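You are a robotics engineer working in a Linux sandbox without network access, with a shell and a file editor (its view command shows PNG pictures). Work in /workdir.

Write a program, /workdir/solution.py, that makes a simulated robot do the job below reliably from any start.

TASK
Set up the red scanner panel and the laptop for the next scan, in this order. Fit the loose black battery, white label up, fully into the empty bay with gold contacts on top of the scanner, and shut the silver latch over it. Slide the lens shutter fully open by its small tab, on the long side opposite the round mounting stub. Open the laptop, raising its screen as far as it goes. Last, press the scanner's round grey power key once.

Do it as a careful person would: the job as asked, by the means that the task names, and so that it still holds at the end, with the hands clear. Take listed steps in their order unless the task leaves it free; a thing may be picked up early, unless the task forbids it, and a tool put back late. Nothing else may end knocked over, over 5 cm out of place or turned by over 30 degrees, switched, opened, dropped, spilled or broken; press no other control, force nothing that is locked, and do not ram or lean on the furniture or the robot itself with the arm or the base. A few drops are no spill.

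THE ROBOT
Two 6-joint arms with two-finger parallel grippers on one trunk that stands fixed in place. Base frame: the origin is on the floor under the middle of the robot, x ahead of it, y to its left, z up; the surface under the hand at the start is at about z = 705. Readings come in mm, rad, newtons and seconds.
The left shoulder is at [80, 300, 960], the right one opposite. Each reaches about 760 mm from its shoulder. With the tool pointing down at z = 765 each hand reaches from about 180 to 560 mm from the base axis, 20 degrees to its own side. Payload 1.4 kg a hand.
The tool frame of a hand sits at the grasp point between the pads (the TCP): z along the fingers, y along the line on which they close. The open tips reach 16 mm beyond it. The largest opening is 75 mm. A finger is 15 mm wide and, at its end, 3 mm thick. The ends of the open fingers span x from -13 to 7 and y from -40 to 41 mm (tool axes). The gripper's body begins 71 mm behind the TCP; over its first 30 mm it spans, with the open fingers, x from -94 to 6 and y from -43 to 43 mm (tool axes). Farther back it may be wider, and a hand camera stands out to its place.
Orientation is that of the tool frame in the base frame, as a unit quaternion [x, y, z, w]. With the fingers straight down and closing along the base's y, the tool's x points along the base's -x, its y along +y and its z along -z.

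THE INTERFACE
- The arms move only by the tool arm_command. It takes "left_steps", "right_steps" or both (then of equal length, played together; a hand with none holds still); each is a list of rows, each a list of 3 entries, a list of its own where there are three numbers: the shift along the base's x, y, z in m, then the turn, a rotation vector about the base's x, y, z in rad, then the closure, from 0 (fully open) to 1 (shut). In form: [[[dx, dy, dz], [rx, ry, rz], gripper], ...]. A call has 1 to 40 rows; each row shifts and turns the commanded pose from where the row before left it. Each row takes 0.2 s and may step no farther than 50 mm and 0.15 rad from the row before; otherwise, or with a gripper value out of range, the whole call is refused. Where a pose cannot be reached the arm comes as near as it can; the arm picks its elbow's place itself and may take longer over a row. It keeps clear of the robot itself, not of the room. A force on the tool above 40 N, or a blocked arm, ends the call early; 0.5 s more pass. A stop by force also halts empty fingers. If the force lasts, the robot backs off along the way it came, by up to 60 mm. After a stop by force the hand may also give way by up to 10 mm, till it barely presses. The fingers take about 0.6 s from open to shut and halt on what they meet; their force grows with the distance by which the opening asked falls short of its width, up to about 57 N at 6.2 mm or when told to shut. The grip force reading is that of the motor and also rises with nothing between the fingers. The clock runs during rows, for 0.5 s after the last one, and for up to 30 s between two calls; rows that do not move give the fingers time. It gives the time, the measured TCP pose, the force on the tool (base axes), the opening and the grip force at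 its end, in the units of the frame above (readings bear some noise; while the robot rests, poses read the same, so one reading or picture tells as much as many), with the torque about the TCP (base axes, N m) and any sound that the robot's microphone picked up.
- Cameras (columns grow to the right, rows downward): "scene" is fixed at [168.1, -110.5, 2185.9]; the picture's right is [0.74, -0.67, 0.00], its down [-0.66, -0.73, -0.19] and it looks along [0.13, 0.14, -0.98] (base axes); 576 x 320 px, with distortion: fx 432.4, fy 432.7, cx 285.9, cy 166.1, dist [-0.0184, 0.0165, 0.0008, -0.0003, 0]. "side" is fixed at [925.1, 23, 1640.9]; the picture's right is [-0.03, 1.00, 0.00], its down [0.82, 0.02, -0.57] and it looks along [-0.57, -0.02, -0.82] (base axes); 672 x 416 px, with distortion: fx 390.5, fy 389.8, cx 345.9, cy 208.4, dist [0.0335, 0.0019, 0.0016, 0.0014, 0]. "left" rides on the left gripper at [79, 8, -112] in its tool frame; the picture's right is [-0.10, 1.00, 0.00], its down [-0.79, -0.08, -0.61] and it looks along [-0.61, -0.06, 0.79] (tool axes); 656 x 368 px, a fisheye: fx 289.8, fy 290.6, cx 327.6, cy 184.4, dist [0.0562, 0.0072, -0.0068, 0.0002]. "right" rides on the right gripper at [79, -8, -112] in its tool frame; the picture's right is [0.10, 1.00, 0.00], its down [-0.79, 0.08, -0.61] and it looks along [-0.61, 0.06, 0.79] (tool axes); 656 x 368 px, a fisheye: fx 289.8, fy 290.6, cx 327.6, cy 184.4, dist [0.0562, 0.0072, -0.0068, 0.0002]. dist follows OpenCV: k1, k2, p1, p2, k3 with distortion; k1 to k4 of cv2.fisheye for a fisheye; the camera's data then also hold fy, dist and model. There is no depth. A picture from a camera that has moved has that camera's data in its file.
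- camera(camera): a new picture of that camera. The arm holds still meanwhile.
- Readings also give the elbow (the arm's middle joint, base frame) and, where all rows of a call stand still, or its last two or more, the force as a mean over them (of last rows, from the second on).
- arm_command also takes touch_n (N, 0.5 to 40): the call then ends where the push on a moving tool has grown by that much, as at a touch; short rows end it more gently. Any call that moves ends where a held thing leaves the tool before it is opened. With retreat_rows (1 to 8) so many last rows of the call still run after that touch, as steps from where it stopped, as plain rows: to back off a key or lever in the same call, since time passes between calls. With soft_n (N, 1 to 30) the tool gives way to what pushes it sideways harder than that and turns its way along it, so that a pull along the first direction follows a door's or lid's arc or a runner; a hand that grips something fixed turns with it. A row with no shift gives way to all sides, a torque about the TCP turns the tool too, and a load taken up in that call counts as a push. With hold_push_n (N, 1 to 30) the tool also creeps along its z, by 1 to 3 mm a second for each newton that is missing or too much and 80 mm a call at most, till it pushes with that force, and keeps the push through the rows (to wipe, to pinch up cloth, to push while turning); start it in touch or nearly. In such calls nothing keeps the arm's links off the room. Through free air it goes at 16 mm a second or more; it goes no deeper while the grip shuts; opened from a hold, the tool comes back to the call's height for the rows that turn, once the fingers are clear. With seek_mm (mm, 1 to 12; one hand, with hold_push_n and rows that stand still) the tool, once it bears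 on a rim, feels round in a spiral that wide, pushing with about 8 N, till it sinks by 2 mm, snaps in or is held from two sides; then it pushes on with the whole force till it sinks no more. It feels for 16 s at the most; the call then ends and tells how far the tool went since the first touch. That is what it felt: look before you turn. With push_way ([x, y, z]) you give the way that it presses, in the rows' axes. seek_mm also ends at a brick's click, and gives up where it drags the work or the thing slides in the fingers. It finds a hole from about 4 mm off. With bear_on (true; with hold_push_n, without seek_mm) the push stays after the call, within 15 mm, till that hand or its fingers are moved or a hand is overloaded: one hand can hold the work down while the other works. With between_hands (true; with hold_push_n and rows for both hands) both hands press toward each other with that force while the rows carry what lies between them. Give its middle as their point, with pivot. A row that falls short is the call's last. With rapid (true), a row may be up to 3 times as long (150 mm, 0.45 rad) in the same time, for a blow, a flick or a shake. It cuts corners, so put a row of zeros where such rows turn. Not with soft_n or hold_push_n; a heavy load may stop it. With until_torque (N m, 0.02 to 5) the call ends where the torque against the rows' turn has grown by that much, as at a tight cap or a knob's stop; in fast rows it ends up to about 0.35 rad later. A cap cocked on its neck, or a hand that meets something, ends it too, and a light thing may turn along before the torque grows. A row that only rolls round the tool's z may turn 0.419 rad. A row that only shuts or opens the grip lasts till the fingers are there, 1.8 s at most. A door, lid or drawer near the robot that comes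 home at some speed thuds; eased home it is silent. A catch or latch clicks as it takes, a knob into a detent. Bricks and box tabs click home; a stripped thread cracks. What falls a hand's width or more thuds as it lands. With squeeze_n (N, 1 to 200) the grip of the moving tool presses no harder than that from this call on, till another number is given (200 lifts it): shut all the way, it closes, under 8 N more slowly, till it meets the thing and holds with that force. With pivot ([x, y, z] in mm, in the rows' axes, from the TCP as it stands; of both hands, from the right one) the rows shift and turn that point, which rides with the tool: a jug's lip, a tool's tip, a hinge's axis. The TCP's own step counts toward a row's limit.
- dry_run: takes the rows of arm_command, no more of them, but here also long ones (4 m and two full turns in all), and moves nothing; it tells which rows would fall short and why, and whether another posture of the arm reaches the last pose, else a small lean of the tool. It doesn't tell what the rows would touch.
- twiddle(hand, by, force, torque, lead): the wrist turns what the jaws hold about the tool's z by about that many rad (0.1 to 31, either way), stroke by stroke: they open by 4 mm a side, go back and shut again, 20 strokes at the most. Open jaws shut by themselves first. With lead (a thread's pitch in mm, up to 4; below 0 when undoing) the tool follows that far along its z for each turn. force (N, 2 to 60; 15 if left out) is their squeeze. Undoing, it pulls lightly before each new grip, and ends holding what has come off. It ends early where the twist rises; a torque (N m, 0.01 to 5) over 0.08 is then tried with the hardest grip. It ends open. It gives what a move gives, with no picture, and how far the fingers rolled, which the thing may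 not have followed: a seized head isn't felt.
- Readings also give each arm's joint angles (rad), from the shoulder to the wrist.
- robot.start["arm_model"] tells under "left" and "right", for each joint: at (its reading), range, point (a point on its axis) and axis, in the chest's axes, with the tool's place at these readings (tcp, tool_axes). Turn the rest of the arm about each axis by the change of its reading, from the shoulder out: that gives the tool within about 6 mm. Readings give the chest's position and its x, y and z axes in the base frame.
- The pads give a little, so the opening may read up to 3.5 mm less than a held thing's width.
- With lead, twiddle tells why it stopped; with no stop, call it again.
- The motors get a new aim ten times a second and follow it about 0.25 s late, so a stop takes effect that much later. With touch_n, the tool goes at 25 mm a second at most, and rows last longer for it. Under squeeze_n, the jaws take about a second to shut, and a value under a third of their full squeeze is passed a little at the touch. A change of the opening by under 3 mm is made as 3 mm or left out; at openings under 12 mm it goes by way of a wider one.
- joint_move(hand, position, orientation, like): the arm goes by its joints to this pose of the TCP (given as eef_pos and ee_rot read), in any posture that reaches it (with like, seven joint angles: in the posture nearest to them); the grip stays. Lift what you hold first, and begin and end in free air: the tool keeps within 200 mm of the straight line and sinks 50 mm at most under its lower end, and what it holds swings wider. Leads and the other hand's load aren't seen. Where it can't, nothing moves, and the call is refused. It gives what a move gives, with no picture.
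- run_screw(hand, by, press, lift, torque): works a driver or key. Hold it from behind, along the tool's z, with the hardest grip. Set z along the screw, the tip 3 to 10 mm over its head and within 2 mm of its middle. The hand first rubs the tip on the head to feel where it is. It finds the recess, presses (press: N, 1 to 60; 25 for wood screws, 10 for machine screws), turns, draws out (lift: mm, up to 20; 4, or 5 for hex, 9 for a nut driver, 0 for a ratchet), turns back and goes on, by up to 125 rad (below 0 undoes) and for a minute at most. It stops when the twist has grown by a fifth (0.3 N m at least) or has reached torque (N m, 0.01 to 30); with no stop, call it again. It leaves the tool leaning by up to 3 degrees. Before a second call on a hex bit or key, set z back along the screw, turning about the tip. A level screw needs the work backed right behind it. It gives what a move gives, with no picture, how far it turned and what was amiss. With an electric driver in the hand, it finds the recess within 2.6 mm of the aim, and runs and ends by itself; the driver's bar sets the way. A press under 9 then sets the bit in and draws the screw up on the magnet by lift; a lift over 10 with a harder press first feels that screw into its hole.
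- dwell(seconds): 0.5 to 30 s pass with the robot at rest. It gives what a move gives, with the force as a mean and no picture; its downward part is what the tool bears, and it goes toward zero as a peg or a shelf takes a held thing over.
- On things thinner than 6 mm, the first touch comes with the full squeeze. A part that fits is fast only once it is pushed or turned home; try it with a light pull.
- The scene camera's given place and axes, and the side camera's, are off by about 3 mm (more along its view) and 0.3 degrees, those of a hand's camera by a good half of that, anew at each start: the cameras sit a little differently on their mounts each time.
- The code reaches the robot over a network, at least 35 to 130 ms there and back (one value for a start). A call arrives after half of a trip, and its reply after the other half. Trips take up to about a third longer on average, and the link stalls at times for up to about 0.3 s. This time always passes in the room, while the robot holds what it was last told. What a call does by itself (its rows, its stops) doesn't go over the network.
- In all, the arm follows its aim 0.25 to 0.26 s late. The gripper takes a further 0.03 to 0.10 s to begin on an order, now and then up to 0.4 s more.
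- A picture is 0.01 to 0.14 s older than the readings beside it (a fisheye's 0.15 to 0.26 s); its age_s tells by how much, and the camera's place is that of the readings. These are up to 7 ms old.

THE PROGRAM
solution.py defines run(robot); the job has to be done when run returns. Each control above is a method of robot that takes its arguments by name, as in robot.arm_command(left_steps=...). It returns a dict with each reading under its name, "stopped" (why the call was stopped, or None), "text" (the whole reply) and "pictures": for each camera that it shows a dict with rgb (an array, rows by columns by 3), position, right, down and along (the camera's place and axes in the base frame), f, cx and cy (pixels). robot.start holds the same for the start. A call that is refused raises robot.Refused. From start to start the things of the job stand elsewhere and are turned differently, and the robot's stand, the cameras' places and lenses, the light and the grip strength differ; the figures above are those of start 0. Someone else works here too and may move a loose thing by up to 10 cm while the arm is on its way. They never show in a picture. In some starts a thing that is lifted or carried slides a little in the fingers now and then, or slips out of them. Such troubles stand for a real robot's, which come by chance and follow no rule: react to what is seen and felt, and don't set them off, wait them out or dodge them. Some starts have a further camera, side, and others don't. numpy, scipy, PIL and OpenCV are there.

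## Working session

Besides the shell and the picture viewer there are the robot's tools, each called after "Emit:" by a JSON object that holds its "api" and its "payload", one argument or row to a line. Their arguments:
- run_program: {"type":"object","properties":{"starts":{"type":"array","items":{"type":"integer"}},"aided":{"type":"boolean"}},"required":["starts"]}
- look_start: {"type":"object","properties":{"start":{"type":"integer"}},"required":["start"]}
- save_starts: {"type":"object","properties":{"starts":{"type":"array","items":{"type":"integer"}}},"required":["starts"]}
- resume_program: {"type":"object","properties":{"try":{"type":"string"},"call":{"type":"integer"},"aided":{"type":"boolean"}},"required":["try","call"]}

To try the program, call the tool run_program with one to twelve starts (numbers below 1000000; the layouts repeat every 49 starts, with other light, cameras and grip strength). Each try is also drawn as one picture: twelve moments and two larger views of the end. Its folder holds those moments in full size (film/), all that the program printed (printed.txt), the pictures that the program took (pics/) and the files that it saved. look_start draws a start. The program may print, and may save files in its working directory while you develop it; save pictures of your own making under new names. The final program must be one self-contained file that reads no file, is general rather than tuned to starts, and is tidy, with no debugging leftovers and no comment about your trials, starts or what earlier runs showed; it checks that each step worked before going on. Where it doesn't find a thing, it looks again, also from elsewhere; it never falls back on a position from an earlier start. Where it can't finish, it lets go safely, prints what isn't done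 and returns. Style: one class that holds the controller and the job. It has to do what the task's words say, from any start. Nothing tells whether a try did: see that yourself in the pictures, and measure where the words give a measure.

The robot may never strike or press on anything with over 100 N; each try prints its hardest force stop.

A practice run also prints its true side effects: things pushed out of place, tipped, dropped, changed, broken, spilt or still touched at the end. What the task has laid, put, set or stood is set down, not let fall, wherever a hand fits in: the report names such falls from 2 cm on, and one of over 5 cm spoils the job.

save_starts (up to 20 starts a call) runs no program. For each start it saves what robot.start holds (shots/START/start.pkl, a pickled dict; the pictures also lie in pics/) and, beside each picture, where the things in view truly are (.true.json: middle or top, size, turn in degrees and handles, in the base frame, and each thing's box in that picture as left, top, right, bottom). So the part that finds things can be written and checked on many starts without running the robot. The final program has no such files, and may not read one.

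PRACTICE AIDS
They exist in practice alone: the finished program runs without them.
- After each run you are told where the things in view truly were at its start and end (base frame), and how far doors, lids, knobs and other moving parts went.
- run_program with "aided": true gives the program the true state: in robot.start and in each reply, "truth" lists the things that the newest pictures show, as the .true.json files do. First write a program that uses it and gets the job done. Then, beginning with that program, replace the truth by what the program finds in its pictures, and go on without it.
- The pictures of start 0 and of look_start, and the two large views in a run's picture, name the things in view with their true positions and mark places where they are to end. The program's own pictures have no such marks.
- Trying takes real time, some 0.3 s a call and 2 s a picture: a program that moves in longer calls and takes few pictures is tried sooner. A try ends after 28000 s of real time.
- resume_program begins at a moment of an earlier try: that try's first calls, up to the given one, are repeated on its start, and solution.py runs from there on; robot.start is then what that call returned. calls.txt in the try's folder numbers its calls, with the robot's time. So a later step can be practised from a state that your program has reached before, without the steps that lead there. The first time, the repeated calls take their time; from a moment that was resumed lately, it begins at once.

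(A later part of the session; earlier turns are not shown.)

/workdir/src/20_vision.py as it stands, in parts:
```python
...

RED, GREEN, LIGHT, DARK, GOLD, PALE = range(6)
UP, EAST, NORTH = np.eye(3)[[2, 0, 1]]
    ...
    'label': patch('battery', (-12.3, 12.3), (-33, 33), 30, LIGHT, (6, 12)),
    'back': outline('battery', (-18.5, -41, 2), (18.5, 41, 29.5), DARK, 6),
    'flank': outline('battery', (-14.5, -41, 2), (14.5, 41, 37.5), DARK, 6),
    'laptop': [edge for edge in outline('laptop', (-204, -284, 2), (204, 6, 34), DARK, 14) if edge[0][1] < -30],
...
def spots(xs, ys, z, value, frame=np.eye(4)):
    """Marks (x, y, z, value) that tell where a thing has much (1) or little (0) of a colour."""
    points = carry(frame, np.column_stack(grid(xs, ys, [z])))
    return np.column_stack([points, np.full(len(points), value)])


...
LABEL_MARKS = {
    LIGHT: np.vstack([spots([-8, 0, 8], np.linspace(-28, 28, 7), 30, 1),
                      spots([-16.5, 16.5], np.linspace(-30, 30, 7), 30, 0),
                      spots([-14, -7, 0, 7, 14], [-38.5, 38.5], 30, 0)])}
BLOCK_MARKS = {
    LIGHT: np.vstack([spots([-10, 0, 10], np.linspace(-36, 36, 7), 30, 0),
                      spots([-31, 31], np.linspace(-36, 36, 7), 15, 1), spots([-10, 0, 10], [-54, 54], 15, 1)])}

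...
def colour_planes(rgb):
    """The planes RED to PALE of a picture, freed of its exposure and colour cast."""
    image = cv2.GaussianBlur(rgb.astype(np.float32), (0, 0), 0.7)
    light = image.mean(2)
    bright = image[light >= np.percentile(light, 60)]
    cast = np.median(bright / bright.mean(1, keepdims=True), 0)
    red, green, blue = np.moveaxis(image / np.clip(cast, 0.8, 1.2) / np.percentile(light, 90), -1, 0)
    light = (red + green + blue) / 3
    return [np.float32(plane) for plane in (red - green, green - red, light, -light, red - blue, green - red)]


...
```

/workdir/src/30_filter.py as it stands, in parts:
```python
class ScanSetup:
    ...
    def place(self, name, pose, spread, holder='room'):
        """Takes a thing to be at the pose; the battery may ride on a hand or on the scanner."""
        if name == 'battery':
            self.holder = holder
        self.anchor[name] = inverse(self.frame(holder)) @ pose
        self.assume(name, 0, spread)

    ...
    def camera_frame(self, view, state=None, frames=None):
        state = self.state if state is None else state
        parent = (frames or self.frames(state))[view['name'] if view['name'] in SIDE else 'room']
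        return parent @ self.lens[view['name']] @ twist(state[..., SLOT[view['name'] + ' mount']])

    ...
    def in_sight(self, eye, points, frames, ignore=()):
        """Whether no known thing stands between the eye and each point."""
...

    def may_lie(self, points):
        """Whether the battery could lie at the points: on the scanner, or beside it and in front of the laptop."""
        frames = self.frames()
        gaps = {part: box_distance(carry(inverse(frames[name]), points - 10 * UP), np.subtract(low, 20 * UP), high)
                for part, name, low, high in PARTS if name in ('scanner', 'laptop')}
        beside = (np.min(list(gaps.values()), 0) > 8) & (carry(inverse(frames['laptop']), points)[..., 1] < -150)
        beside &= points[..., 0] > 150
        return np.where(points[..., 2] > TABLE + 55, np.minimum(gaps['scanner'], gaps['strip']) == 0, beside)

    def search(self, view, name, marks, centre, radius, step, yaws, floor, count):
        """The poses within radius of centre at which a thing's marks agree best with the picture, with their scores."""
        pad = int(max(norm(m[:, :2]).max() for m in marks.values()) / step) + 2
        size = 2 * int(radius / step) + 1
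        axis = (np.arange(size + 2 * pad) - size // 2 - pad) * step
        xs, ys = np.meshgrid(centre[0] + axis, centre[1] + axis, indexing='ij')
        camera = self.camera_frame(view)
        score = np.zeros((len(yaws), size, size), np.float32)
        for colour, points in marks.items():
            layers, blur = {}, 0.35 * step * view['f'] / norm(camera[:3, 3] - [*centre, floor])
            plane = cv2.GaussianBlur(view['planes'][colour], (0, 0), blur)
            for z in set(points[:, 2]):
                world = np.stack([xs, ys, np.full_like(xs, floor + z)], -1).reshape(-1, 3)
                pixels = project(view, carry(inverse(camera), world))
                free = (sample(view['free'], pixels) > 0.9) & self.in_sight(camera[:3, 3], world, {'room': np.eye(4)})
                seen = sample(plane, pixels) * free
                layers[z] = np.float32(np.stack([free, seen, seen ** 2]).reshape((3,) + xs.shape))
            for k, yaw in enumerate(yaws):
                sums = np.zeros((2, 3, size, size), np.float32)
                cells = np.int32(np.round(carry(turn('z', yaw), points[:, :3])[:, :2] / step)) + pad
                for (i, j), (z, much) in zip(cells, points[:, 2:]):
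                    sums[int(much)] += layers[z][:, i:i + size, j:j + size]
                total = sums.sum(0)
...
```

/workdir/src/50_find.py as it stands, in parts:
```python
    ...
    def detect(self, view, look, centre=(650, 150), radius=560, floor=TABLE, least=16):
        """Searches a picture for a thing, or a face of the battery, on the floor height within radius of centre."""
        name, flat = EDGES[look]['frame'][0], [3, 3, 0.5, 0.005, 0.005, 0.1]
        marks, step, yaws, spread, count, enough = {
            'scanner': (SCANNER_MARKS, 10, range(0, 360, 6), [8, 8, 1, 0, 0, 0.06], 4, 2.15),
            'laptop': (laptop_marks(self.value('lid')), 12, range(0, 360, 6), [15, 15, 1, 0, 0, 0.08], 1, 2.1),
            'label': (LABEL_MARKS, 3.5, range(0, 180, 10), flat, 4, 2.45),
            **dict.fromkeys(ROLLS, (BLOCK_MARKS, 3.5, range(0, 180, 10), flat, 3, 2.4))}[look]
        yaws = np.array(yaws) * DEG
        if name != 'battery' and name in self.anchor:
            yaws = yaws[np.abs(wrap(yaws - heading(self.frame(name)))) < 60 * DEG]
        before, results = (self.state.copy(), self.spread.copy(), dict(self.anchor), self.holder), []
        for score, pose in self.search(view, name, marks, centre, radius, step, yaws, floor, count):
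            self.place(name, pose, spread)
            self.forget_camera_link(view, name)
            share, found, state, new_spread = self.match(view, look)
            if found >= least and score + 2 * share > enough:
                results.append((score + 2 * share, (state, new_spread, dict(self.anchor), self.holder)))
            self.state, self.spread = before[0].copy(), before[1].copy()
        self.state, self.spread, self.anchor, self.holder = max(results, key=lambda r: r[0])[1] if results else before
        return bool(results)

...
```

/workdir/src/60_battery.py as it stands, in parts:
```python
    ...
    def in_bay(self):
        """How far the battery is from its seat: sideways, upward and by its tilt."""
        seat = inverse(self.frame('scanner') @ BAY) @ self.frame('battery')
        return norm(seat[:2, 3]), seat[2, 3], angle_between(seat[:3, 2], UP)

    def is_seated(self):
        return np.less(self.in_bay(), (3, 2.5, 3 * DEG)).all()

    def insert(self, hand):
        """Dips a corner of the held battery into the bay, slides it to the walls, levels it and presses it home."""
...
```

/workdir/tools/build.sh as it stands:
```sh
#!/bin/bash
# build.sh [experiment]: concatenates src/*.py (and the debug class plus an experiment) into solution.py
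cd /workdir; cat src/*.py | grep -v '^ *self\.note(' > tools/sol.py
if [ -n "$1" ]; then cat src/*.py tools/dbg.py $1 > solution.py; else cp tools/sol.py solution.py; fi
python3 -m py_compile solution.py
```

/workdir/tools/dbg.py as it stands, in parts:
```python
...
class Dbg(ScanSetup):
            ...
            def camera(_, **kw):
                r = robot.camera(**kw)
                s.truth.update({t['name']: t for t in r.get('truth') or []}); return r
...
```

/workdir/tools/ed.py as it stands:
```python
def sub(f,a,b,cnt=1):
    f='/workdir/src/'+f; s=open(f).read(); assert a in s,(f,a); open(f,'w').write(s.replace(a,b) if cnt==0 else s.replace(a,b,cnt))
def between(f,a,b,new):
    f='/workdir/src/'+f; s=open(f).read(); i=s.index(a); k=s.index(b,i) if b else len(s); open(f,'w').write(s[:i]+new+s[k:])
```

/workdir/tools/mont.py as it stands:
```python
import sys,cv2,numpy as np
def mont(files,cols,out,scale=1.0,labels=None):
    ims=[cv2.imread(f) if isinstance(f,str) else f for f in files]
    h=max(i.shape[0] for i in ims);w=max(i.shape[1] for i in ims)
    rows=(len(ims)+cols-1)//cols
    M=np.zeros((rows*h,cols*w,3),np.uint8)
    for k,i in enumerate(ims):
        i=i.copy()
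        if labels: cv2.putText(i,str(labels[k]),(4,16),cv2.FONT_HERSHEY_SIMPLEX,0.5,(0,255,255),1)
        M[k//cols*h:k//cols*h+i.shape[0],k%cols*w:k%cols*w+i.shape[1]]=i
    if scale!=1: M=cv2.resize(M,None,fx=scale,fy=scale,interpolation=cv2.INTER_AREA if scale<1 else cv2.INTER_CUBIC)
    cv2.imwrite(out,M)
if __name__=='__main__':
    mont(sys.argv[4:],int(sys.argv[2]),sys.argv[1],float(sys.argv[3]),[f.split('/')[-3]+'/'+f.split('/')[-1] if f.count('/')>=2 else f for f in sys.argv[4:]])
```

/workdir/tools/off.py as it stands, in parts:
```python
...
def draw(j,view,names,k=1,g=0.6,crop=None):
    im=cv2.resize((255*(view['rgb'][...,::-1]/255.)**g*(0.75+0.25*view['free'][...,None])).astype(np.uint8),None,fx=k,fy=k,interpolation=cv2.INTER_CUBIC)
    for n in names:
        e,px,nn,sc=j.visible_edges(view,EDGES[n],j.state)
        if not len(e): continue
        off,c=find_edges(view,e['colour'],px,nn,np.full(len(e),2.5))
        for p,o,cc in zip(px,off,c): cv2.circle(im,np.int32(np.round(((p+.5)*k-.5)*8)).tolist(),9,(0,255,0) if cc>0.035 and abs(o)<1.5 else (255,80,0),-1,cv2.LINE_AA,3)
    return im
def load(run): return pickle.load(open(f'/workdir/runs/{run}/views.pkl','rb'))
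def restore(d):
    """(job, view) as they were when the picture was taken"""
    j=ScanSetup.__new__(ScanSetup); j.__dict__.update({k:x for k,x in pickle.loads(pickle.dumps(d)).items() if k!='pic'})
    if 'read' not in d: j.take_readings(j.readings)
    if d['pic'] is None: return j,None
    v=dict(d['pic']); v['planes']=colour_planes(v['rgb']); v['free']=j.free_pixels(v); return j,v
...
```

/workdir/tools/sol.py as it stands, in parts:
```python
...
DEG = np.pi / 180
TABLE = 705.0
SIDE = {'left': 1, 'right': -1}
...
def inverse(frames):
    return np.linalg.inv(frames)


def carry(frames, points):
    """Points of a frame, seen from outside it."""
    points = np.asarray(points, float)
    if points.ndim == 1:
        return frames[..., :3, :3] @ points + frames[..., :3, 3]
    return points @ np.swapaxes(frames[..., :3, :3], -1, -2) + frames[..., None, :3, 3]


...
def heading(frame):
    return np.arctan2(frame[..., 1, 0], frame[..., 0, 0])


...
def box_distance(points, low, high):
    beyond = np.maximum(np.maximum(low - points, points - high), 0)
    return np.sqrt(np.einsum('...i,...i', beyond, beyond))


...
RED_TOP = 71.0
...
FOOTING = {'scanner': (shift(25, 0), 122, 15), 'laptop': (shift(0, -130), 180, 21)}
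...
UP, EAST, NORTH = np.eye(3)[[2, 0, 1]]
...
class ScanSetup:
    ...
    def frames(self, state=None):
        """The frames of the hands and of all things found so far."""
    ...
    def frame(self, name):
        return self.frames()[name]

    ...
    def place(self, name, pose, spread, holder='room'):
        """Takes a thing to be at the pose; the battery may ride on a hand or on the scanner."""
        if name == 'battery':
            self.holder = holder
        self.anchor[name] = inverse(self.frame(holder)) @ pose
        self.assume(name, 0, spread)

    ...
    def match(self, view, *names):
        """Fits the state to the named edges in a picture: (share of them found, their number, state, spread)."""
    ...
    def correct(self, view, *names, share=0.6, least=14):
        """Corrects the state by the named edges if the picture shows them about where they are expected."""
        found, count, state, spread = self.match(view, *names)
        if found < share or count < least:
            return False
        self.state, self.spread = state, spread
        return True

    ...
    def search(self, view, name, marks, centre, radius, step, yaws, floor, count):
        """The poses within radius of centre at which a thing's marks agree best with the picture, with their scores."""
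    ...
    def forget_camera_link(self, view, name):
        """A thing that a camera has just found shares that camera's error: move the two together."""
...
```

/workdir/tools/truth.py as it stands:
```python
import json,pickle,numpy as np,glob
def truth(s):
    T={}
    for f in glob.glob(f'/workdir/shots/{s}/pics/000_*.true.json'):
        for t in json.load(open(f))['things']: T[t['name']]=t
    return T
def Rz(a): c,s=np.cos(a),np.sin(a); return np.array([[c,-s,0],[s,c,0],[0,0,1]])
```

```bash
cd /workdir && cat tools/dbg.py; cat tools/off.py; cat tools/lg; cat tools/pr; ls runs | tail -20
```

```text
import pickle, time
np.set_printoptions(suppress=True)
class Dbg(ScanSetup):
    def __init__(s, robot):
        s.views = []; s.T = []; s.t0 = time.time()
        if 'scene' not in robot.start['pictures']: robot.start['pictures']['scene'] = None
        s.truth = {}
        class Tap:
            def __getattr__(_, k): return getattr(robot, k)
            def camera(_, **kw):
                r = robot.camera(**kw)
                s.truth.update({t['name']: t for t in r.get('truth') or []}); return r
        super().__init__(Tap())
    def look(s, camera):
        v = super().look(camera)
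        s.views.append(dict(pic={k: x for k, x in v.items() if k not in ('planes', 'free')}, **s.snapshot()))
        return v
    def snapshot(s):
        d = {k: x for k, x in s.__dict__.items() if k not in ('robot', 'views', 'T', 't0')}
        d['readings'] = {k: x for k, x in s.readings.items() if k not in ('pictures', 'truth', 'arm_model')}
        return pickle.loads(pickle.dumps(d))
    def correct(s, view, *names, **kw):
        m = s.match(view, *names); ok = super().correct(view, *names, **kw)
        print('  see', len(s.views) - 1, view['name'], names, '%.2f' % m[0], m[1], ok)
        return ok
    def play(s, hand, *a, **kw):
        ok = super().play(hand, *a, **kw)
        s.T.append((hand, s.readings['t'], s.aim[hand].copy(), s.read[hand].copy(), s.readings[hand + '_ft_force'], s.readings[hand + '_ft_torque'], s.width(hand)))
        extra = [l for l in s.readings['text'].split('\n') if l.split(':')[0] not in s.readings and l.strip()]
        if extra or not ok: print('  !!', hand, s.readings['t'], s.readings['stopped'], ' | '.join(extra)[:300])
        return ok
    def take_readings(s, r):
        if r.get('heard'): print('  HEARD', r['t'], r['heard'])
        super().take_readings(r)
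    def show(s, hand, pose=None, tag=''):
        r = s.readings; o = '%s %s t%.0f' % (tag, hand[0], r['t'])
        if pose is not None: o += ' err %s %s' % (np.round((s.tool(hand) - pose)[:3, 3], 1), np.round(rotation_between(pose, s.tool(hand)) / DEG, 1))
        print(o, 'F', r[hand + '_ft_force'], 'w', r[hand + '_width'], r[hand + '_finger_force'])
    def rel(s, a, b):
        D = inverse(a) @ b
        return np.round(np.r_[D[:3, 3], Rotation.from_matrix(D[:3, :3]).as_rotvec() / DEG], 1)
    def dump(s):
        s.views.append(dict(pic=None, **s.snapshot())); pickle.dump(s.views, open('views.pkl', 'wb')); pickle.dump(s.T, open('calls.pkl', 'wb'))
    def note(s, tag, see=True, hand=None, pose=None):
        if see is None: return print(tag, 't%.0f' % s.readings['t'])
        if hand: return s.show(hand, pose, tag)
        if see: s.see_held(s.holder); s.show(s.holder)
        print(tag, 'in bay', s.rel(s.frame('scanner') @ BAY, s.frame('battery')))
    def pick(s, hand, index):
        grasp = GRASPS[index]; print('pick', s.face, hand, 'pitch %.0f' % (np.arcsin(-grasp[2, 0]) / DEG), grasp[:3, 3].round(0), 'battery at', s.rel(np.eye(4), s.frame('battery'))); return super().pick(hand, index)
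    def set_down(s, hand, pose):
        print('set down at', s.rel(s.frame('scanner'), pose)); return super().set_down(hand, pose)
    def scan(s, view, name, *a):
        ok = super().scan(view, name, *a); m = s.match(view, *a[2:]); T = s.truth
        print('  scan', name, ok, '%.2f %d' % m[:2], 'value %.1f' % (s.value(name) / (1 if name == 'shutter' else DEG)))
        if name == 'lid': print('       laptop', s.rel(np.eye(4), s.frame('laptop') @ shift(-30.3, -137.65))[[0, 1, 5]], *(('TRUE', T['laptop lid']['now'], T['laptop']['centre'][:2], T['laptop']['yaw'], T['laptop']['tilt']) if 'laptop lid' in T else ()))
        return ok
    def detect(s, view, name, *a, **kw):
        ok = super().detect(view, name, *a, **kw)
        if (name in ('scanner', 'laptop') and not ok) or (name in ROLLS and ok) or (name == 'flank'): print('  detect', view['name'], name, ok)
        return ok
def guarded(robot, job):
    j = Dbg(robot)
    try: job(j)
    except Exception:
        import traceback, sys; traceback.print_exc(file=sys.stdout)
    j.dump(); print('\n' * 2500)
def resumed(robot, run, t, job):
    """goes on from the state kept with the last picture at robot time t"""
    V = pickle.load(open(f'/workdir/runs/{run}/views.pkl', 'rb'))
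    d = [d for d in V if abs(d['readings']['t'] - t) < 0.06][0]
    robot.start['pictures'] = {'scene': None}
    j = Dbg(robot); truth = j.truth
    j.__dict__.update({k: x for k, x in d.items() if k != 'pic'}); j.truth = truth
    try: job(j)
    except Exception:
        import traceback, sys; traceback.print_exc(file=sys.stdout)
    j.dump(); print('\n' * 2500)
import sys,pickle,time; sys.path.insert(0,'/workdir/tools')
from sol import *
import sol
from truth import truth
from mont import mont
class Fake:
    def __init__(s,start): s.start=start; s.pics=dict(start['pictures'])
    def camera(s,camera): return {'pictures':{camera:s.pics[camera]}}
def shot(s): return ScanSetup(Fake(pickle.load(open(f'/workdir/shots/{s}/start.pkl','rb'))))
def true_frames(T):
    if not isinstance(T,dict): T=truth(T)
    P=lambda t:shift(*t['centre'][:2],TABLE)@turn('z',t['yaw']*DEG)
    return dict(scanner=P(T['red scanner panel']),battery=P(T['battery pack']),laptop=P(T['laptop'])@shift(30.3,137.65))
def diff(A,B): D=inverse(B)@A; return np.round([*D[:3,3],heading(D)/DEG],1)
def draw(j,view,names,k=1,g=0.6,crop=None):
    im=cv2.resize((255*(view['rgb'][...,::-1]/255.)**g*(0.75+0.25*view['free'][...,None])).astype(np.uint8),None,fx=k,fy=k,interpolation=cv2.INTER_CUBIC)
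    for n in names:
        e,px,nn,sc=j.visible_edges(view,EDGES[n],j.state)
        if not len(e): continue
        off,c=find_edges(view,e['colour'],px,nn,np.full(len(e),2.5))
        for p,o,cc in zip(px,off,c): cv2.circle(im,np.int32(np.round(((p+.5)*k-.5)*8)).tolist(),9,(0,255,0) if cc>0.035 and abs(o)<1.5 else (255,80,0),-1,cv2.LINE_AA,3)
    return im
def load(run): return pickle.load(open(f'/workdir/runs/{run}/views.pkl','rb'))
def restore(d):
    """(job, view) as they were when the picture was taken"""
    j=ScanSetup.__new__(ScanSetup); j.__dict__.update({k:x for k,x in pickle.loads(pickle.dumps(d)).items() if k!='pic'})
    if 'read' not in d: j.take_readings(j.readings)
    if d['pic'] is None: return j,None
    v=dict(d['pic']); v['planes']=colour_planes(v['rgb']); v['free']=j.free_pixels(v); return j,v
def ortho(j,view,frame,o,ex,ey,ur,vr,k=5,g=0.45,step=10):
    us=np.arange(ur[0],ur[1],1/k); vs=np.arange(vr[1],vr[0],-1/k); U,W=np.meshgrid(us,vs)
    P=np.array(o,float)+U[...,None]*np.array(ex,float)+W[...,None]*np.array(ey,float)
    im=cv2.remap(view['rgb'],project(view,carry(inverse(j.camera_frame(view))@frame,P.reshape(-1,3))).reshape(U.shape+(2,)).astype(np.float32),None,cv2.INTER_CUBIC)
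    im=im[...,::-1].astype(np.float32); im=(255*np.clip(im/max(np.percentile(im,97),1),0,1)**g).astype(np.uint8).copy()
    for u in range(int(np.ceil(ur[0]/step))*step,int(ur[1]),step):
        x=int((u-ur[0])*k); cv2.putText(im,str(u),(x-10,im.shape[0]-4),0,0.35,(255,0,0))
        for w in range(int(np.ceil(vr[0]/step))*step,int(vr[1]),step): cv2.circle(im,(x,int((vr[1]-w)*k)),1,(0,255,0),-1)
    for w in range(int(np.ceil(vr[0]/step))*step,int(vr[1]),step): cv2.putText(im,str(w),(0,int((vr[1]-w)*k)+3),0,0.35,(255,0,0))
    return im
#!/bin/bash
# short log of runs: lg 019_start3 ...
for r in "$@"; do /workdir/tools/pr $r 400 | grep -v "^push\|  see .*True$\|in bay\|^key\|^       laptop\|detect scene .* True\|HEARD\|^DONE find\|scan lid True\|^lid by\|^set down" | sed 's/stopped in row [0-9]* ([a-z]* hand): //; s/the force on the tool passed its limit at/F/; s/ (the readings.*//; s/; the commanded.*//; s/\.\([] ]\)/\1/g; s/  */ /g; s/hold \(\[ *[^ ]* [^ ]*\)[^]]*\]/\1]/; s/battery at.*//' | cut -c1-${W:-130} | awk '{if ($0 ~ /^(DONE|latch|shutter|pick|display| !!| see| detect| scan)/) printf "%s; ", $0; else printf "\n%s; ", $0} END {print ""}'; done
#!/bin/bash
# prints a run's log without blank lines; default: the newest run
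d=${1:+/workdir/runs/$1}; d=${d:-$(ls -dt /workdir/runs/* | head -1)}; echo $d; grep -v '^$' $d/printed.txt | cut -c1-${2:-200}
042_start285
042_start293
043_start134
044_start269
045_start269
046_start0
046_start11
046_start24
046_start27
046_start34
046_start39
047_start0
047_start24
047_start34
047_start39
047_start73
048_start0
048_start14
048_start17
048_start20
```

```bash
cd /workdir && tools/pr 048 200 | head -230
```

```text
/workdir/runs/048grep: /workdir/runs/048/printed.txt: No such file or directory
```

```bash
cd /workdir && for s in 0 14 17 20; do tools/pr 048_start$s 170 | grep -v "see .*True$" | head -70; done
```

```text
/workdir/runs/048_start0
  see 6 left ('scanner',) 0.00 0 False
pick back left pitch -20 [ 0.  0. 29.] battery at [300.  200.3 705.    0.    0.  -88.1]
set down at [  36.3 -100.   113.1   69.3  -69.3  -69.3]
pick end right pitch -20 [ 0.  0. 29.] battery at [244.5 -80.4 818.   87.1   8.5  10.1]
set down at [  25.6 -101.9   70.7    0.     0.    -0.1]
Mishap: the scanner is out of reach
  see 19 side ('laptop',) 0.00 0 False
Mishap: the scanner is out of reach
  see 23 side ('laptop',) 0.00 0 False
Mishap: the scanner is out of reach
  see 27 side ('laptop',) 0.00 0 False
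RESULT False
/workdir/runs/048_start14
pick back left pitch -30 [ 0.  0. 28.] battery at [209.8 281.5 705.1  -0.   -0.  -44.6]
set down at [ 83.  -95.7 113.4  84.9 -35.2 -35.2]
pick end right pitch -10 [ 0.  0. 29.] battery at [302.3 157.8 815.9  87.5   0.4  -0.8]
  see 12 right ('scanner',) 0.00 0 False
set down at [ 70.3 -30.8  70.9  -0.    0.    0. ]
  detect right flank False
  detect right flank False
  detect scene flank False
  detect side flank False
  detect left flank False
  detect left flank False
  detect left back True
pick back right pitch -10 [ 0.  0. 29.] battery at [353.4  99.6 776.    0.    0.   43.7]
set down at [ 59.5 -40.7 112.8 -84.9  35.2 -35.2]
pick end left pitch -30 [ 0.  0. 28.] battery at [357.1  80.6 816.5 -88.8  -1.   -1.1]
set down at [  24.9 -100.1   70.9   -0.     0.    90. ]
pick label left pitch -10 [ 0.  0. 29.] battery at [344.5 174.  776.   -0.   -0.  134.8]
set down at [  25.1 -100.    71.    -0.     0.     0. ]
pick label left pitch 20 [ 0.  0. 29.] battery at [ 342.   174.7  775.6    0.3   -0.3 -135.3]
hover in bay [ 5.6  2.6 16.5  3.8 -7.1 -0.6]
down in bay [ 2.9  5.2  9.2  4.2 -7.1  0.3]
  HEARD 239.3 snap
in in bay [ 1.6  3.3  0.   1.  -0.  -0.7]
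end in bay [-0.   3.3  1.   0.8 -0.1 -0.8]
left in bay [-0.4  3.   0.5  0.9 -0.2 -0.6]
pick label left pitch 20 [ 0.  0. 29.] battery at [ 534.9   75.5  775.1    0.3   -1.4 -136.3]
  HEARD 257.0 pop
hover in bay [ 3.4  2.7 15.8  3.7 -6.9 -0.6]
down in bay [ 3.7  5.3  9.4  4.4 -7.  -0.2]
  HEARD 266.3 snap
in in bay [ 0.4  2.1 -0.3  0.9 -0.2  0. ]
end in bay [-0.7  2.2  1.   0.9 -0.  -0.1]
left in bay [-0.6  2.6  0.8  0.8 -0.   0. ]
RESULT True
/workdir/runs/048_start17
pick back right pitch -30 [  0. -10.  28.] battery at [ 349.8 -145.9  705.    -0.    -0.     0.5]
set down at [ 45.  -47.6 113.4 -90.    0.1  -0.1]
pick end left pitch -20 [  0. -10.  29.] battery at [566.2 -94.9 817.5 -88.6   0.8  -1.8]
  see 12 left ('scanner',) 0.38 22 False
set down at [  69.6 -103.3   70.4    0.     0.     0.1]
  detect left flank False
  detect left flank False
  detect scene flank False
  detect side flank False
  detect right flank True
Mishap: the battery is out of reach
  detect right back True
Mishap: the battery is out of reach
  detect right flank False
  detect right flank False
  detect scene flank False
  detect side flank False
  detect right flank True
Mishap: the battery is out of reach
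RESULT False
/workdir/runs/048_start20
  see 6 left ('scanner',) 0.00 0 False
pick back left pitch -20 [ 0.  0. 29.] battery at [295.5 197.7 705.    0.    0.  -91.6]
  see 9 left ('scanner',) 0.70 7 False
set down at [  9.4 -89.1 113.5  84.9  35.1  35.1]
pick end right pitch -30 [ 0.  0. 28.] battery at [384.5 -86.6 814.1  87.7  16.4  17.7]
set down at [ 69.2 103.8  71.5  -0.   -0.    0.1]
  detect right flank True
pick flank right pitch -20 [ 0.  0. 29.] battery at [ 353.7 -304.8  775.9   -0.     0.   156.5]
  see 16 right ('flank',) 0.53 18 False
  detect right flank False
  detect right flank False
  detect right flank False
  detect right flank False
  see 20 left ('scanner',) 0.00 0 False
  detect left flank False
  detect left flank False
  detect scene flank False
  detect side flank False
  detect right flank False
  detect right flank False
  detect right flank False
  detect right flank False
  see 23 left ('scanner',) 0.00 0 False
  detect left flank False
  detect left flank False
  detect right flank False
  detect right flank False
  detect right flank False
  detect right flank False
  see 26 left ('scanner',) 0.00 0 False
  detect left flank False
  detect left flank False
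  detect right flank False
  detect right flank False
Mishap: the battery is not to be seen
  see 32 left ('scanner',) 0.00 0 False
  detect left flank False
  detect left flank False
  see 35 left ('scanner',) 0.00 0 False
  detect left flank False
  detect left flank False
  detect scene flank False
  detect side flank False
  detect right flank False
  detect right flank False
  detect right flank False
  detect right flank False
  see 38 left ('scanner',) 0.00 0 False
  detect left flank False
  detect left flank False
  detect right flank False
  detect right flank False
  detect right flank False
  detect right flank False
  see 41 left ('scanner',) 0.00 0 False
  detect left flank False
  detect left flank False
  detect right flank False
  detect right flank False
Mishap: the battery is not to be seen
  see 47 left ('scanner',) 0.00 0 False
  detect left flank False
  detect left flank False
  see 50 left ('scanner',) 0.00 0 False
  detect left flank False
  detect left flank False
  detect scene flank False
  detect side flank False
  detect right flank False
```

```bash
cd /workdir && grep -h "^left in bay" runs/0[34]*/printed.txt | tail -40; cat > /tmp/a.py <<'E'
from off import *
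ims=[]
for run,idx in (('048_start0',(14,15)),('048_start17',(14,15,18)),('048_start20',(14,15,16))):
    V=load(run)
    for i in idx:
        j,v=restore(V[i]); print(run,i,v['name'],j.face, V[i]['readings']['t'])
        ims.append(cv2.resize(draw(j,v,['scanner']),(656,368)))
while len(ims)%3: ims.append(ims[0]*0)
cv2.imwrite('/workdir/v/a.png',np.vstack([np.hstack(ims[k:k+3]) for k in range(0,len(ims),3)]))
E
tools/build.sh; tools/py < /tmp/a.py
```

```text
left in bay [-0.4 -1.2 -0.2 -1.  -0.4 -0.5]
left in bay [-0.3  1.5  0.9  0.8 -0.4  0.1]
left in bay [-0.8 -0.7 -0.6 -0.8 -0.  -0.4]
left in bay [-0.9  2.8 -0.7  1.7 -0.3 -1.1]
left in bay [-0.5 -1.5 -0.8 -0.8 -0.5 -0.5]
left in bay [-0.1 -1.  -0.8 -1.4 -0.7 -0.4]
left in bay [-0.5 -0.6  0.5 -1.1 -0.3  0.3]
left in bay [-0.4  1.3  1.   1.1 -0.6  0.2]
left in bay [-0.7 -0.1 -0.3 -0.7  0.2 -0.3]
left in bay [-0.6 -1.3 -0.9 -0.7 -0.4 -0.4]
left in bay [-0.4  2.5  0.   1.4 -0.4 -0.7]
left in bay [-0.3  0.2  1.5 -0.4 -0.5  0.1]
left in bay [-0.4 -0.6  2.3 -1.1 -0.4 -0. ]
left in bay [-0.7 -1.1 -0.1 -1.3  0.3  0. ]
left in bay [-0.6  2.7 -0.   1.9 -0.2 -0.2]
left in bay [-1.   0.1  3.3 -0.4  0.9 -0.7]
left in bay [-0.5 -4.   0.4 -0.9  0.  -0.4]
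left in bay [-0.4 -2.  -0.9 -1.1 -0.3 -0.3]
left in bay [-0.6  0.8  1.2  0.2 -0.   0.6]
left in bay [-0.2  1.7  0.4  1.4 -0.6  0.1]
left in bay [-0.1  2.9 -0.1  1.2 -1.  -0.2]
left in bay [-0.3  3.  -0.8  1.  -0.4  0.4]
left in bay [-0.4  3.1 -0.7  1.  -0.1  0.4]
left in bay [-0.6  2.3 -0.1  0.9 -0.   0.2]
left in bay [-0.9  0.1  2.1 -0.8  0.8 -0.3]
left in bay [-0.6 -4.6 -0.6 -1.5  0.2 -0.2]
left in bay [-0.7 -4.5 -0.6 -1.3  0.1 -0.1]
left in bay [-0.6  1.9 -0.   1.3 -0.2  0. ]
left in bay [-0.9 -1.3  1.7 -1.6  0.9 -0.1]
left in bay [-0.6  0.4  2.5 -0.1  0.2 -0.5]
left in bay [-0.4  3.   0.5  0.9 -0.2 -0.6]
left in bay [-0.6  2.6  0.8  0.8 -0.   0. ]
048_start0 14 right end 127.7
048_start0 15 right None 137.1
048_start17 14 left end 82.2
048_start17 15 left None 92.4
048_start17 18 right None 104.7
048_start20 14 right end 106.9
048_start20 15 right None 115.7
048_start20 16 right flank 120.6
```

View /workdir/v/a.png

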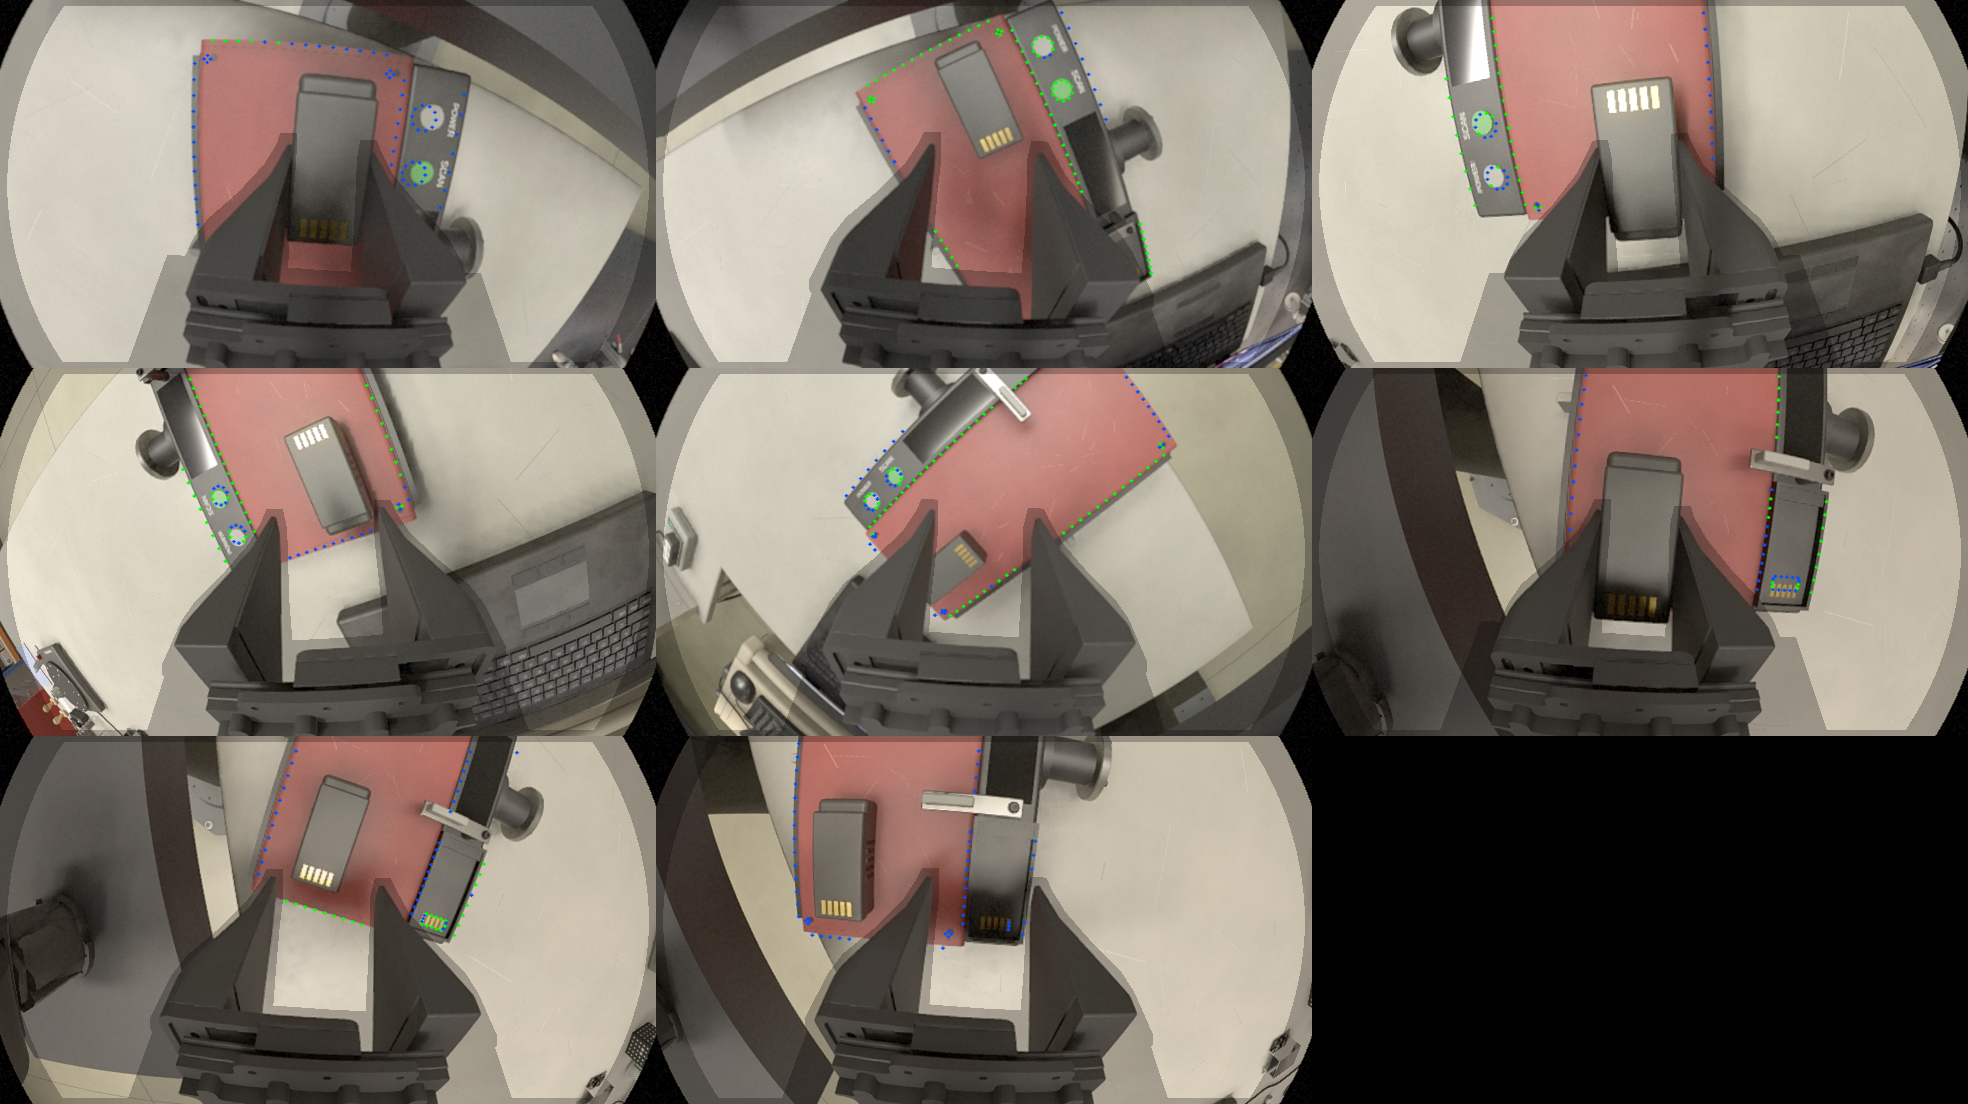

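```bash
cd /workdir && grep -l "pick back\|pick flank" runs/*/printed.txt; cat > /tmp/e.py <<'E'
import sys; sys.path.insert(0,'/workdir/tools')
from ed import *
sub('20_vision.py',"RED, GREEN, LIGHT, DARK, GOLD, PALE = range(6)","RED, GREEN, LIGHT, DARK, GOLD, PALE, GREY = range(7)")
sub('20_vision.py',"(18.5, 41, 29.5), DARK, 6)","(18.5, 41, 29.5), GREY, 6)")
sub('20_vision.py',"(14.5, 41, 37.5), DARK, 6)","(14.5, 41, 37.5), GREY, 6)")
sub('20_vision.py',"""    LIGHT: np.vstack([spots([-10, 0, 10], np.linspace(-36, 36, 7), 30, 0),
                      spots([-31, 31], np.linspace(-36, 36, 7), 15, 1), spots([-10, 0, 10], [-54, 54], 15, 1)])}""",
"""    GREY: np.vstack([spots([-10, 0, 10], np.linspace(-36, 36, 7), 30, 1),
                     spots([-31, 31], np.linspace(-36, 36, 7), 15, 0), spots([-10, 0, 10], [-54, 54], 15, 0)])}""")
sub('20_vision.py',"The planes RED to PALE","The planes RED to GREY")
sub('20_vision.py',"red - blue, green - red)]","red - blue, green - red, -red)]")
sub('60_battery.py','''        return np.less(self.in_bay(), (3, 2.5, 3 * DEG)).all()''','''        """Whether the battery is seen in its seat, or near it after it was heard to snap in."""
        snapped = 'snap' in self.heard and 'pop' not in self.heard
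        return np.less(self.in_bay(), np.multiply((3, 2.5, 3 * DEG), 2 if snapped else 1)).all()''')
E
python3 /tmp/e.py; tools/build.sh; cat > /tmp/a.py <<'E'
from off import *
def cands(j,v,near,radius=160):
    out=[]
    for look,marks,count in (('label',LABEL_MARKS,4),('back',BLOCK_MARKS,3),('flank',BLOCK_MARKS,3)):
      for floor in (TABLE+RED_TOP,TABLE):
        before=(j.state.copy(),j.spread.copy(),dict(j.anchor),j.holder)
        for score,pose in j.search(v,'battery',marks,near,radius,3.5,np.arange(0,180,10)*DEG,floor,count):
            j.place('battery',pose,[3,3,.5,.005,.005,.1]); j.forget_camera_link(v,'battery')
            share,found,st,sp=j.match(v,look)
            B=inverse(j.frames(st)['scanner'])@j.frames(st)['battery']
            out.append((round(score+2*share,2),look,round(score,2),round(float(share),2),found,np.round([*B[:3,3],heading(B)/DEG]).tolist()))
            j.state,j.spread=before[0].copy(),before[1].copy()
        j.state,j.spread,j.anchor,j.holder=before
    return sorted(out,reverse=True)
for run,idx in (('048_start0',(15,)),('048_start17',(15,18)),('048_start20',(15,16,17,18,19)),('048_start14',(15,16,19,20))):
    V=load(run)
    for i in idx:
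        j,v=restore(V[i]); 
        if v['name'] not in SIDE: continue
        j.correct(v,'scanner'); print(run,i,v['name'],j.face, V[i]['readings']['t'])
        for c in cands(j,v,j.frame('scanner')[:2,3],220)[:4]: print('    ',c)
E
tools/py < /tmp/a.py
```

```text
runs/048_start0/printed.txt
runs/048_start14/printed.txt
runs/048_start17/printed.txt
runs/048_start20/printed.txt
048_start0 15 right None 137.1
     (np.float64(2.58), 'back', 0.69, 0.94, 17, [-69.0, 132.0, -0.0, -180.0])
     (np.float64(2.46), 'label', 0.8, 0.83, 30, [83.0, -204.0, -0.0, 78.0])
     (np.float64(2.36), 'flank', 0.69, 0.83, 15, [-69.0, 127.0, -0.0, 180.0])
     (np.float64(2.08), 'label', 0.74, 0.67, 24, [122.0, -212.0, -0.0, 78.0])
048_start17 15 left None 92.4
     (np.float64(2.55), 'back', 0.8, 0.88, 21, [-78.0, 43.0, 0.0, -1.0])
     (np.float64(2.48), 'back', 0.85, 0.82, 18, [-78.0, 50.0, 0.0, 180.0])
     (np.float64(2.46), 'flank', 0.85, 0.81, 17, [-75.0, 49.0, 0.0, -179.0])
     (np.float64(2.38), 'flank', 0.8, 0.79, 19, [-75.0, 42.0, 0.0, 1.0])
048_start17 18 right None 104.7
     (np.float64(2.81), 'back', 0.81, 1.0, 30, [69.0, -102.0, 71.0, 1.0])
     (np.float64(2.76), 'back', 0.82, 0.97, 29, [69.0, -101.0, 71.0, -179.0])
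     (np.float64(2.56), 'flank', 0.78, 0.89, 33, [-35.0, 6.0, 71.0, 180.0])
     (np.float64(2.26), 'flank', 0.81, 0.72, 21, [71.0, -102.0, 71.0, -0.0])
048_start20 15 right None 115.7
     (np.float64(2.76), 'flank', 0.88, 0.94, 33, [-34.0, 101.0, 72.0, 0.0])
     (np.float64(2.08), 'flank', 0.8, 0.64, 14, [205.0, 84.0, 1.0, -155.0])
     (np.float64(2.04), 'flank', 0.81, 0.62, 13, [131.0, 158.0, 1.0, -157.0])
     (np.float64(2.03), 'back', 0.79, 0.62, 13, [130.0, 157.0, 1.0, 23.0])
048_start20 16 right flank 120.6
     (np.float64(2.05), 'flank', 0.87, 0.59, 13, [-22.0, 124.0, 72.0, -91.0])
     (np.float64(1.84), 'flank', 0.84, 0.5, 12, [-46.0, 124.0, 72.0, -88.0])
     (np.float64(1.8), 'back', 0.87, 0.46, 13, [-22.0, 123.0, 72.0, -90.0])
     (np.float64(1.79), 'label', 0.75, 0.52, 14, [122.0, 30.0, 72.0, -156.0])
048_start20 17 right None 123.4
     (np.float64(2.74), 'back', 0.87, 0.93, 43, [68.0, 95.0, 71.0, -1.0])
     (np.float64(1.96), 'back', 0.8, 0.58, 22, [-44.0, 107.0, 72.0, 2.0])
     (np.float64(1.93), 'label', 0.59, 0.67, 24, [-47.0, 108.0, 72.0, -0.0])
     (np.float64(1.87), 'flank', 0.87, 0.5, 19, [64.0, 95.0, 71.0, -1.0])
048_start14 15 right None 102.0
     (np.float64(2.78), 'flank', 0.78, 1.0, 14, [-76.0, 140.0, 0.0, 180.0])
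     (np.float64(2.78), 'back', 0.78, 1.0, 14, [-76.0, 139.0, 0.0, 180.0])
     (np.float64(2.1), 'label', 0.68, 0.71, 17, [-35.0, 81.0, 71.0, -179.0])
     (np.float64(2.05), 'label', 0.72, 0.67, 12, [145.0, 108.0, 0.0, 180.0])
048_start14 19 left None 114.4
     (np.float64(2.79), 'back', 0.79, 1.0, 26, [69.0, -35.0, 71.0, 179.0])
     (np.float64(2.61), 'back', 0.61, 1.0, 11, [-84.0, 168.0, 0.0, -89.0])
     (np.float64(2.45), 'flank', 0.61, 0.92, 12, [-84.0, 166.0, 0.0, -90.0])
     (np.float64(2.36), 'flank', 0.79, 0.78, 18, [72.0, -36.0, 71.0, -178.0])
048_start14 20 right back 125.6
     (np.float64(1.72), 'flank', 0.88, 0.42, 13, [-29.0, -12.0, 71.0, 171.0])
     (np.float64(1.61), 'flank', 0.81, 0.4, 12, [195.0, -106.0, 0.0, -132.0])
     (np.float64(1.6), 'label', 0.8, 0.4, 10, [154.0, -102.0, 0.0, -175.0])
     (np.float64(1.56), 'label', 0.6, 0.48, 12, [19.0, -16.0, 71.0, -85.0])
```

```bash
cd /workdir && cat > /tmp/e.py <<'E'
import sys; sys.path.insert(0,'/workdir/tools')
from ed import *
between('30_filter.py',"    def may_lie(self, points):","    def search(",'''    def may_lie(self, points, face):
        """Whether the battery could lie at the points: on the scanner, or beside it and in front of the laptop.

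        A tipped battery is not looked for on the scanner's strip, which is as dark as it is.
        """
        frames = self.frames()
        gaps = {part: box_distance(carry(inverse(frames[name]), points - 10 * UP), np.subtract(low, 20 * UP), high)
                for part, name, low, high in PARTS if name in ('scanner', 'laptop')}
        beside = (np.min(list(gaps.values()), 0) > 12) & (carry(inverse(frames['laptop']), points)[..., 1] < -150)
        on_top = (gaps['scanner'] == 0) & (gaps['strip'] > 12)
        if face == 'label':
            on_top = np.minimum(gaps['scanner'], gaps['strip']) == 0
        return np.where(points[..., 2] > TABLE + 55, on_top, beside & (points[..., 0] > 150))

''')
sub('30_filter.py',"def search(self, view, name, marks,","def search(self, view, look, marks,")
sub('30_filter.py',"""        camera = self.camera_frame(view)
        score =""","""        camera, is_battery = self.camera_frame(view), look not in FOOTING
        things = {name: frame for name, frame in self.frames().items()
                  if name == 'room' or is_battery and name == 'scanner' and floor == TABLE}
        score =""")
sub('30_filter.py',"self.in_sight(camera[:3, 3], world, {'room': np.eye(4)})","self.in_sight(camera[:3, 3], world, things)")
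sub('30_filter.py',"""        if name == 'battery':
            score *= self.may_lie(np.stack([xs, ys, np.full_like(xs, floor)], -1)[pad:-pad, pad:-pad])""","""        if is_battery:
            score *= self.may_lie(np.stack([xs, ys, np.full_like(xs, floor)], -1)[pad:-pad, pad:-pad], look)""")
sub('50_find.py',"self.search(view, name, marks,","self.search(view, look, marks,")
E
python3 /tmp/e.py; tools/build.sh; sed -i "s/j.search(v,'battery',/j.search(v,look,/; s/round(score+2\*share,2)/round(float(score+2*share),2)/" /tmp/a.py; tools/py < /tmp/a.py
```

```text
048_start0 15 right None 137.1
     (2.68, 'back', 0.68, 1.0, 38, [27.0, -104.0, 71.0, 179.0])
     (2.46, 'label', 0.8, 0.83, 30, [83.0, -204.0, -0.0, 78.0])
     (2.08, 'label', 0.74, 0.67, 24, [122.0, -212.0, -0.0, 78.0])
     (2.04, 'label', 0.71, 0.67, 24, [146.0, -218.0, -0.0, 78.0])
048_start17 15 left None 92.4
     (1.68, 'flank', 0.71, 0.49, 17, [67.0, -118.0, 71.0, -175.0])
     (1.66, 'back', 0.71, 0.47, 18, [74.0, -111.0, 71.0, -180.0])
     (1.54, 'label', 0.59, 0.47, 17, [-55.0, -80.0, 71.0, -180.0])
     (1.44, 'label', 0.55, 0.44, 16, [-108.0, -64.0, 0.0, -180.0])
048_start17 18 right None 104.7
     (2.81, 'back', 0.81, 1.0, 30, [69.0, -102.0, 71.0, 1.0])
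     (2.76, 'back', 0.82, 0.97, 29, [69.0, -101.0, 71.0, -179.0])
     (2.26, 'flank', 0.81, 0.72, 21, [71.0, -102.0, 71.0, -0.0])
     (1.9, 'label', 0.68, 0.61, 14, [-23.0, 60.0, 71.0, -90.0])
048_start20 15 right None 115.7
     (2.17, 'flank', 0.72, 0.72, 13, [212.0, 68.0, 1.0, 25.0])
     (2.08, 'flank', 0.8, 0.64, 14, [205.0, 84.0, 1.0, -155.0])
     (2.03, 'back', 0.67, 0.68, 26, [67.0, 80.0, 72.0, -0.0])
     (1.99, 'flank', 0.75, 0.62, 13, [134.0, 150.0, 1.0, -156.0])
048_start20 16 right flank 120.6
     (2.64, 'back', 0.82, 0.91, 42, [68.0, 94.0, 71.0, -1.0])
     (2.55, 'back', 0.72, 0.91, 42, [67.0, 94.0, 72.0, 180.0])
     (1.84, 'flank', 0.82, 0.51, 19, [64.0, 95.0, 72.0, -1.0])
     (1.79, 'label', 0.75, 0.52, 14, [122.0, 30.0, 72.0, -156.0])
048_start20 17 right None 123.4
     (2.74, 'back', 0.87, 0.93, 43, [68.0, 95.0, 71.0, -1.0])
     (2.57, 'back', 0.75, 0.91, 42, [68.0, 95.0, 72.0, 180.0])
     (1.93, 'label', 0.59, 0.67, 24, [-47.0, 108.0, 72.0, -0.0])
     (1.87, 'flank', 0.87, 0.5, 19, [64.0, 95.0, 71.0, -1.0])
048_start14 15 right None 102.0
     (2.1, 'label', 0.68, 0.71, 17, [-35.0, 81.0, 71.0, -179.0])
     (1.98, 'label', 0.57, 0.71, 12, [144.0, 111.0, 0.0, 179.0])
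     (1.76, 'label', 0.65, 0.56, 15, [178.0, 6.0, 0.0, -178.0])
     (1.7, 'flank', 0.62, 0.54, 19, [192.0, -118.0, 0.0, -179.0])
048_start14 19 left None 114.4
     (2.79, 'back', 0.79, 1.0, 26, [69.0, -35.0, 71.0, 179.0])
     (2.36, 'flank', 0.79, 0.78, 18, [72.0, -36.0, 71.0, -178.0])
     (2.27, 'label', 0.63, 0.82, 14, [101.0, 16.0, 71.0, -94.0])
     (1.45, 'back', 0.68, 0.38, 10, [68.0, -33.0, 72.0, 167.0])
048_start14 20 right back 125.6
     (1.61, 'flank', 0.81, 0.4, 12, [195.0, -106.0, 0.0, -132.0])
     (1.58, 'label', 0.78, 0.4, 10, [154.0, -102.0, 0.0, -175.0])
     (1.56, 'label', 0.6, 0.48, 12, [19.0, -16.0, 71.0, -85.0])
     (1.54, 'back', 0.81, 0.37, 11, [196.0, -108.0, 0.0, -133.0])
```

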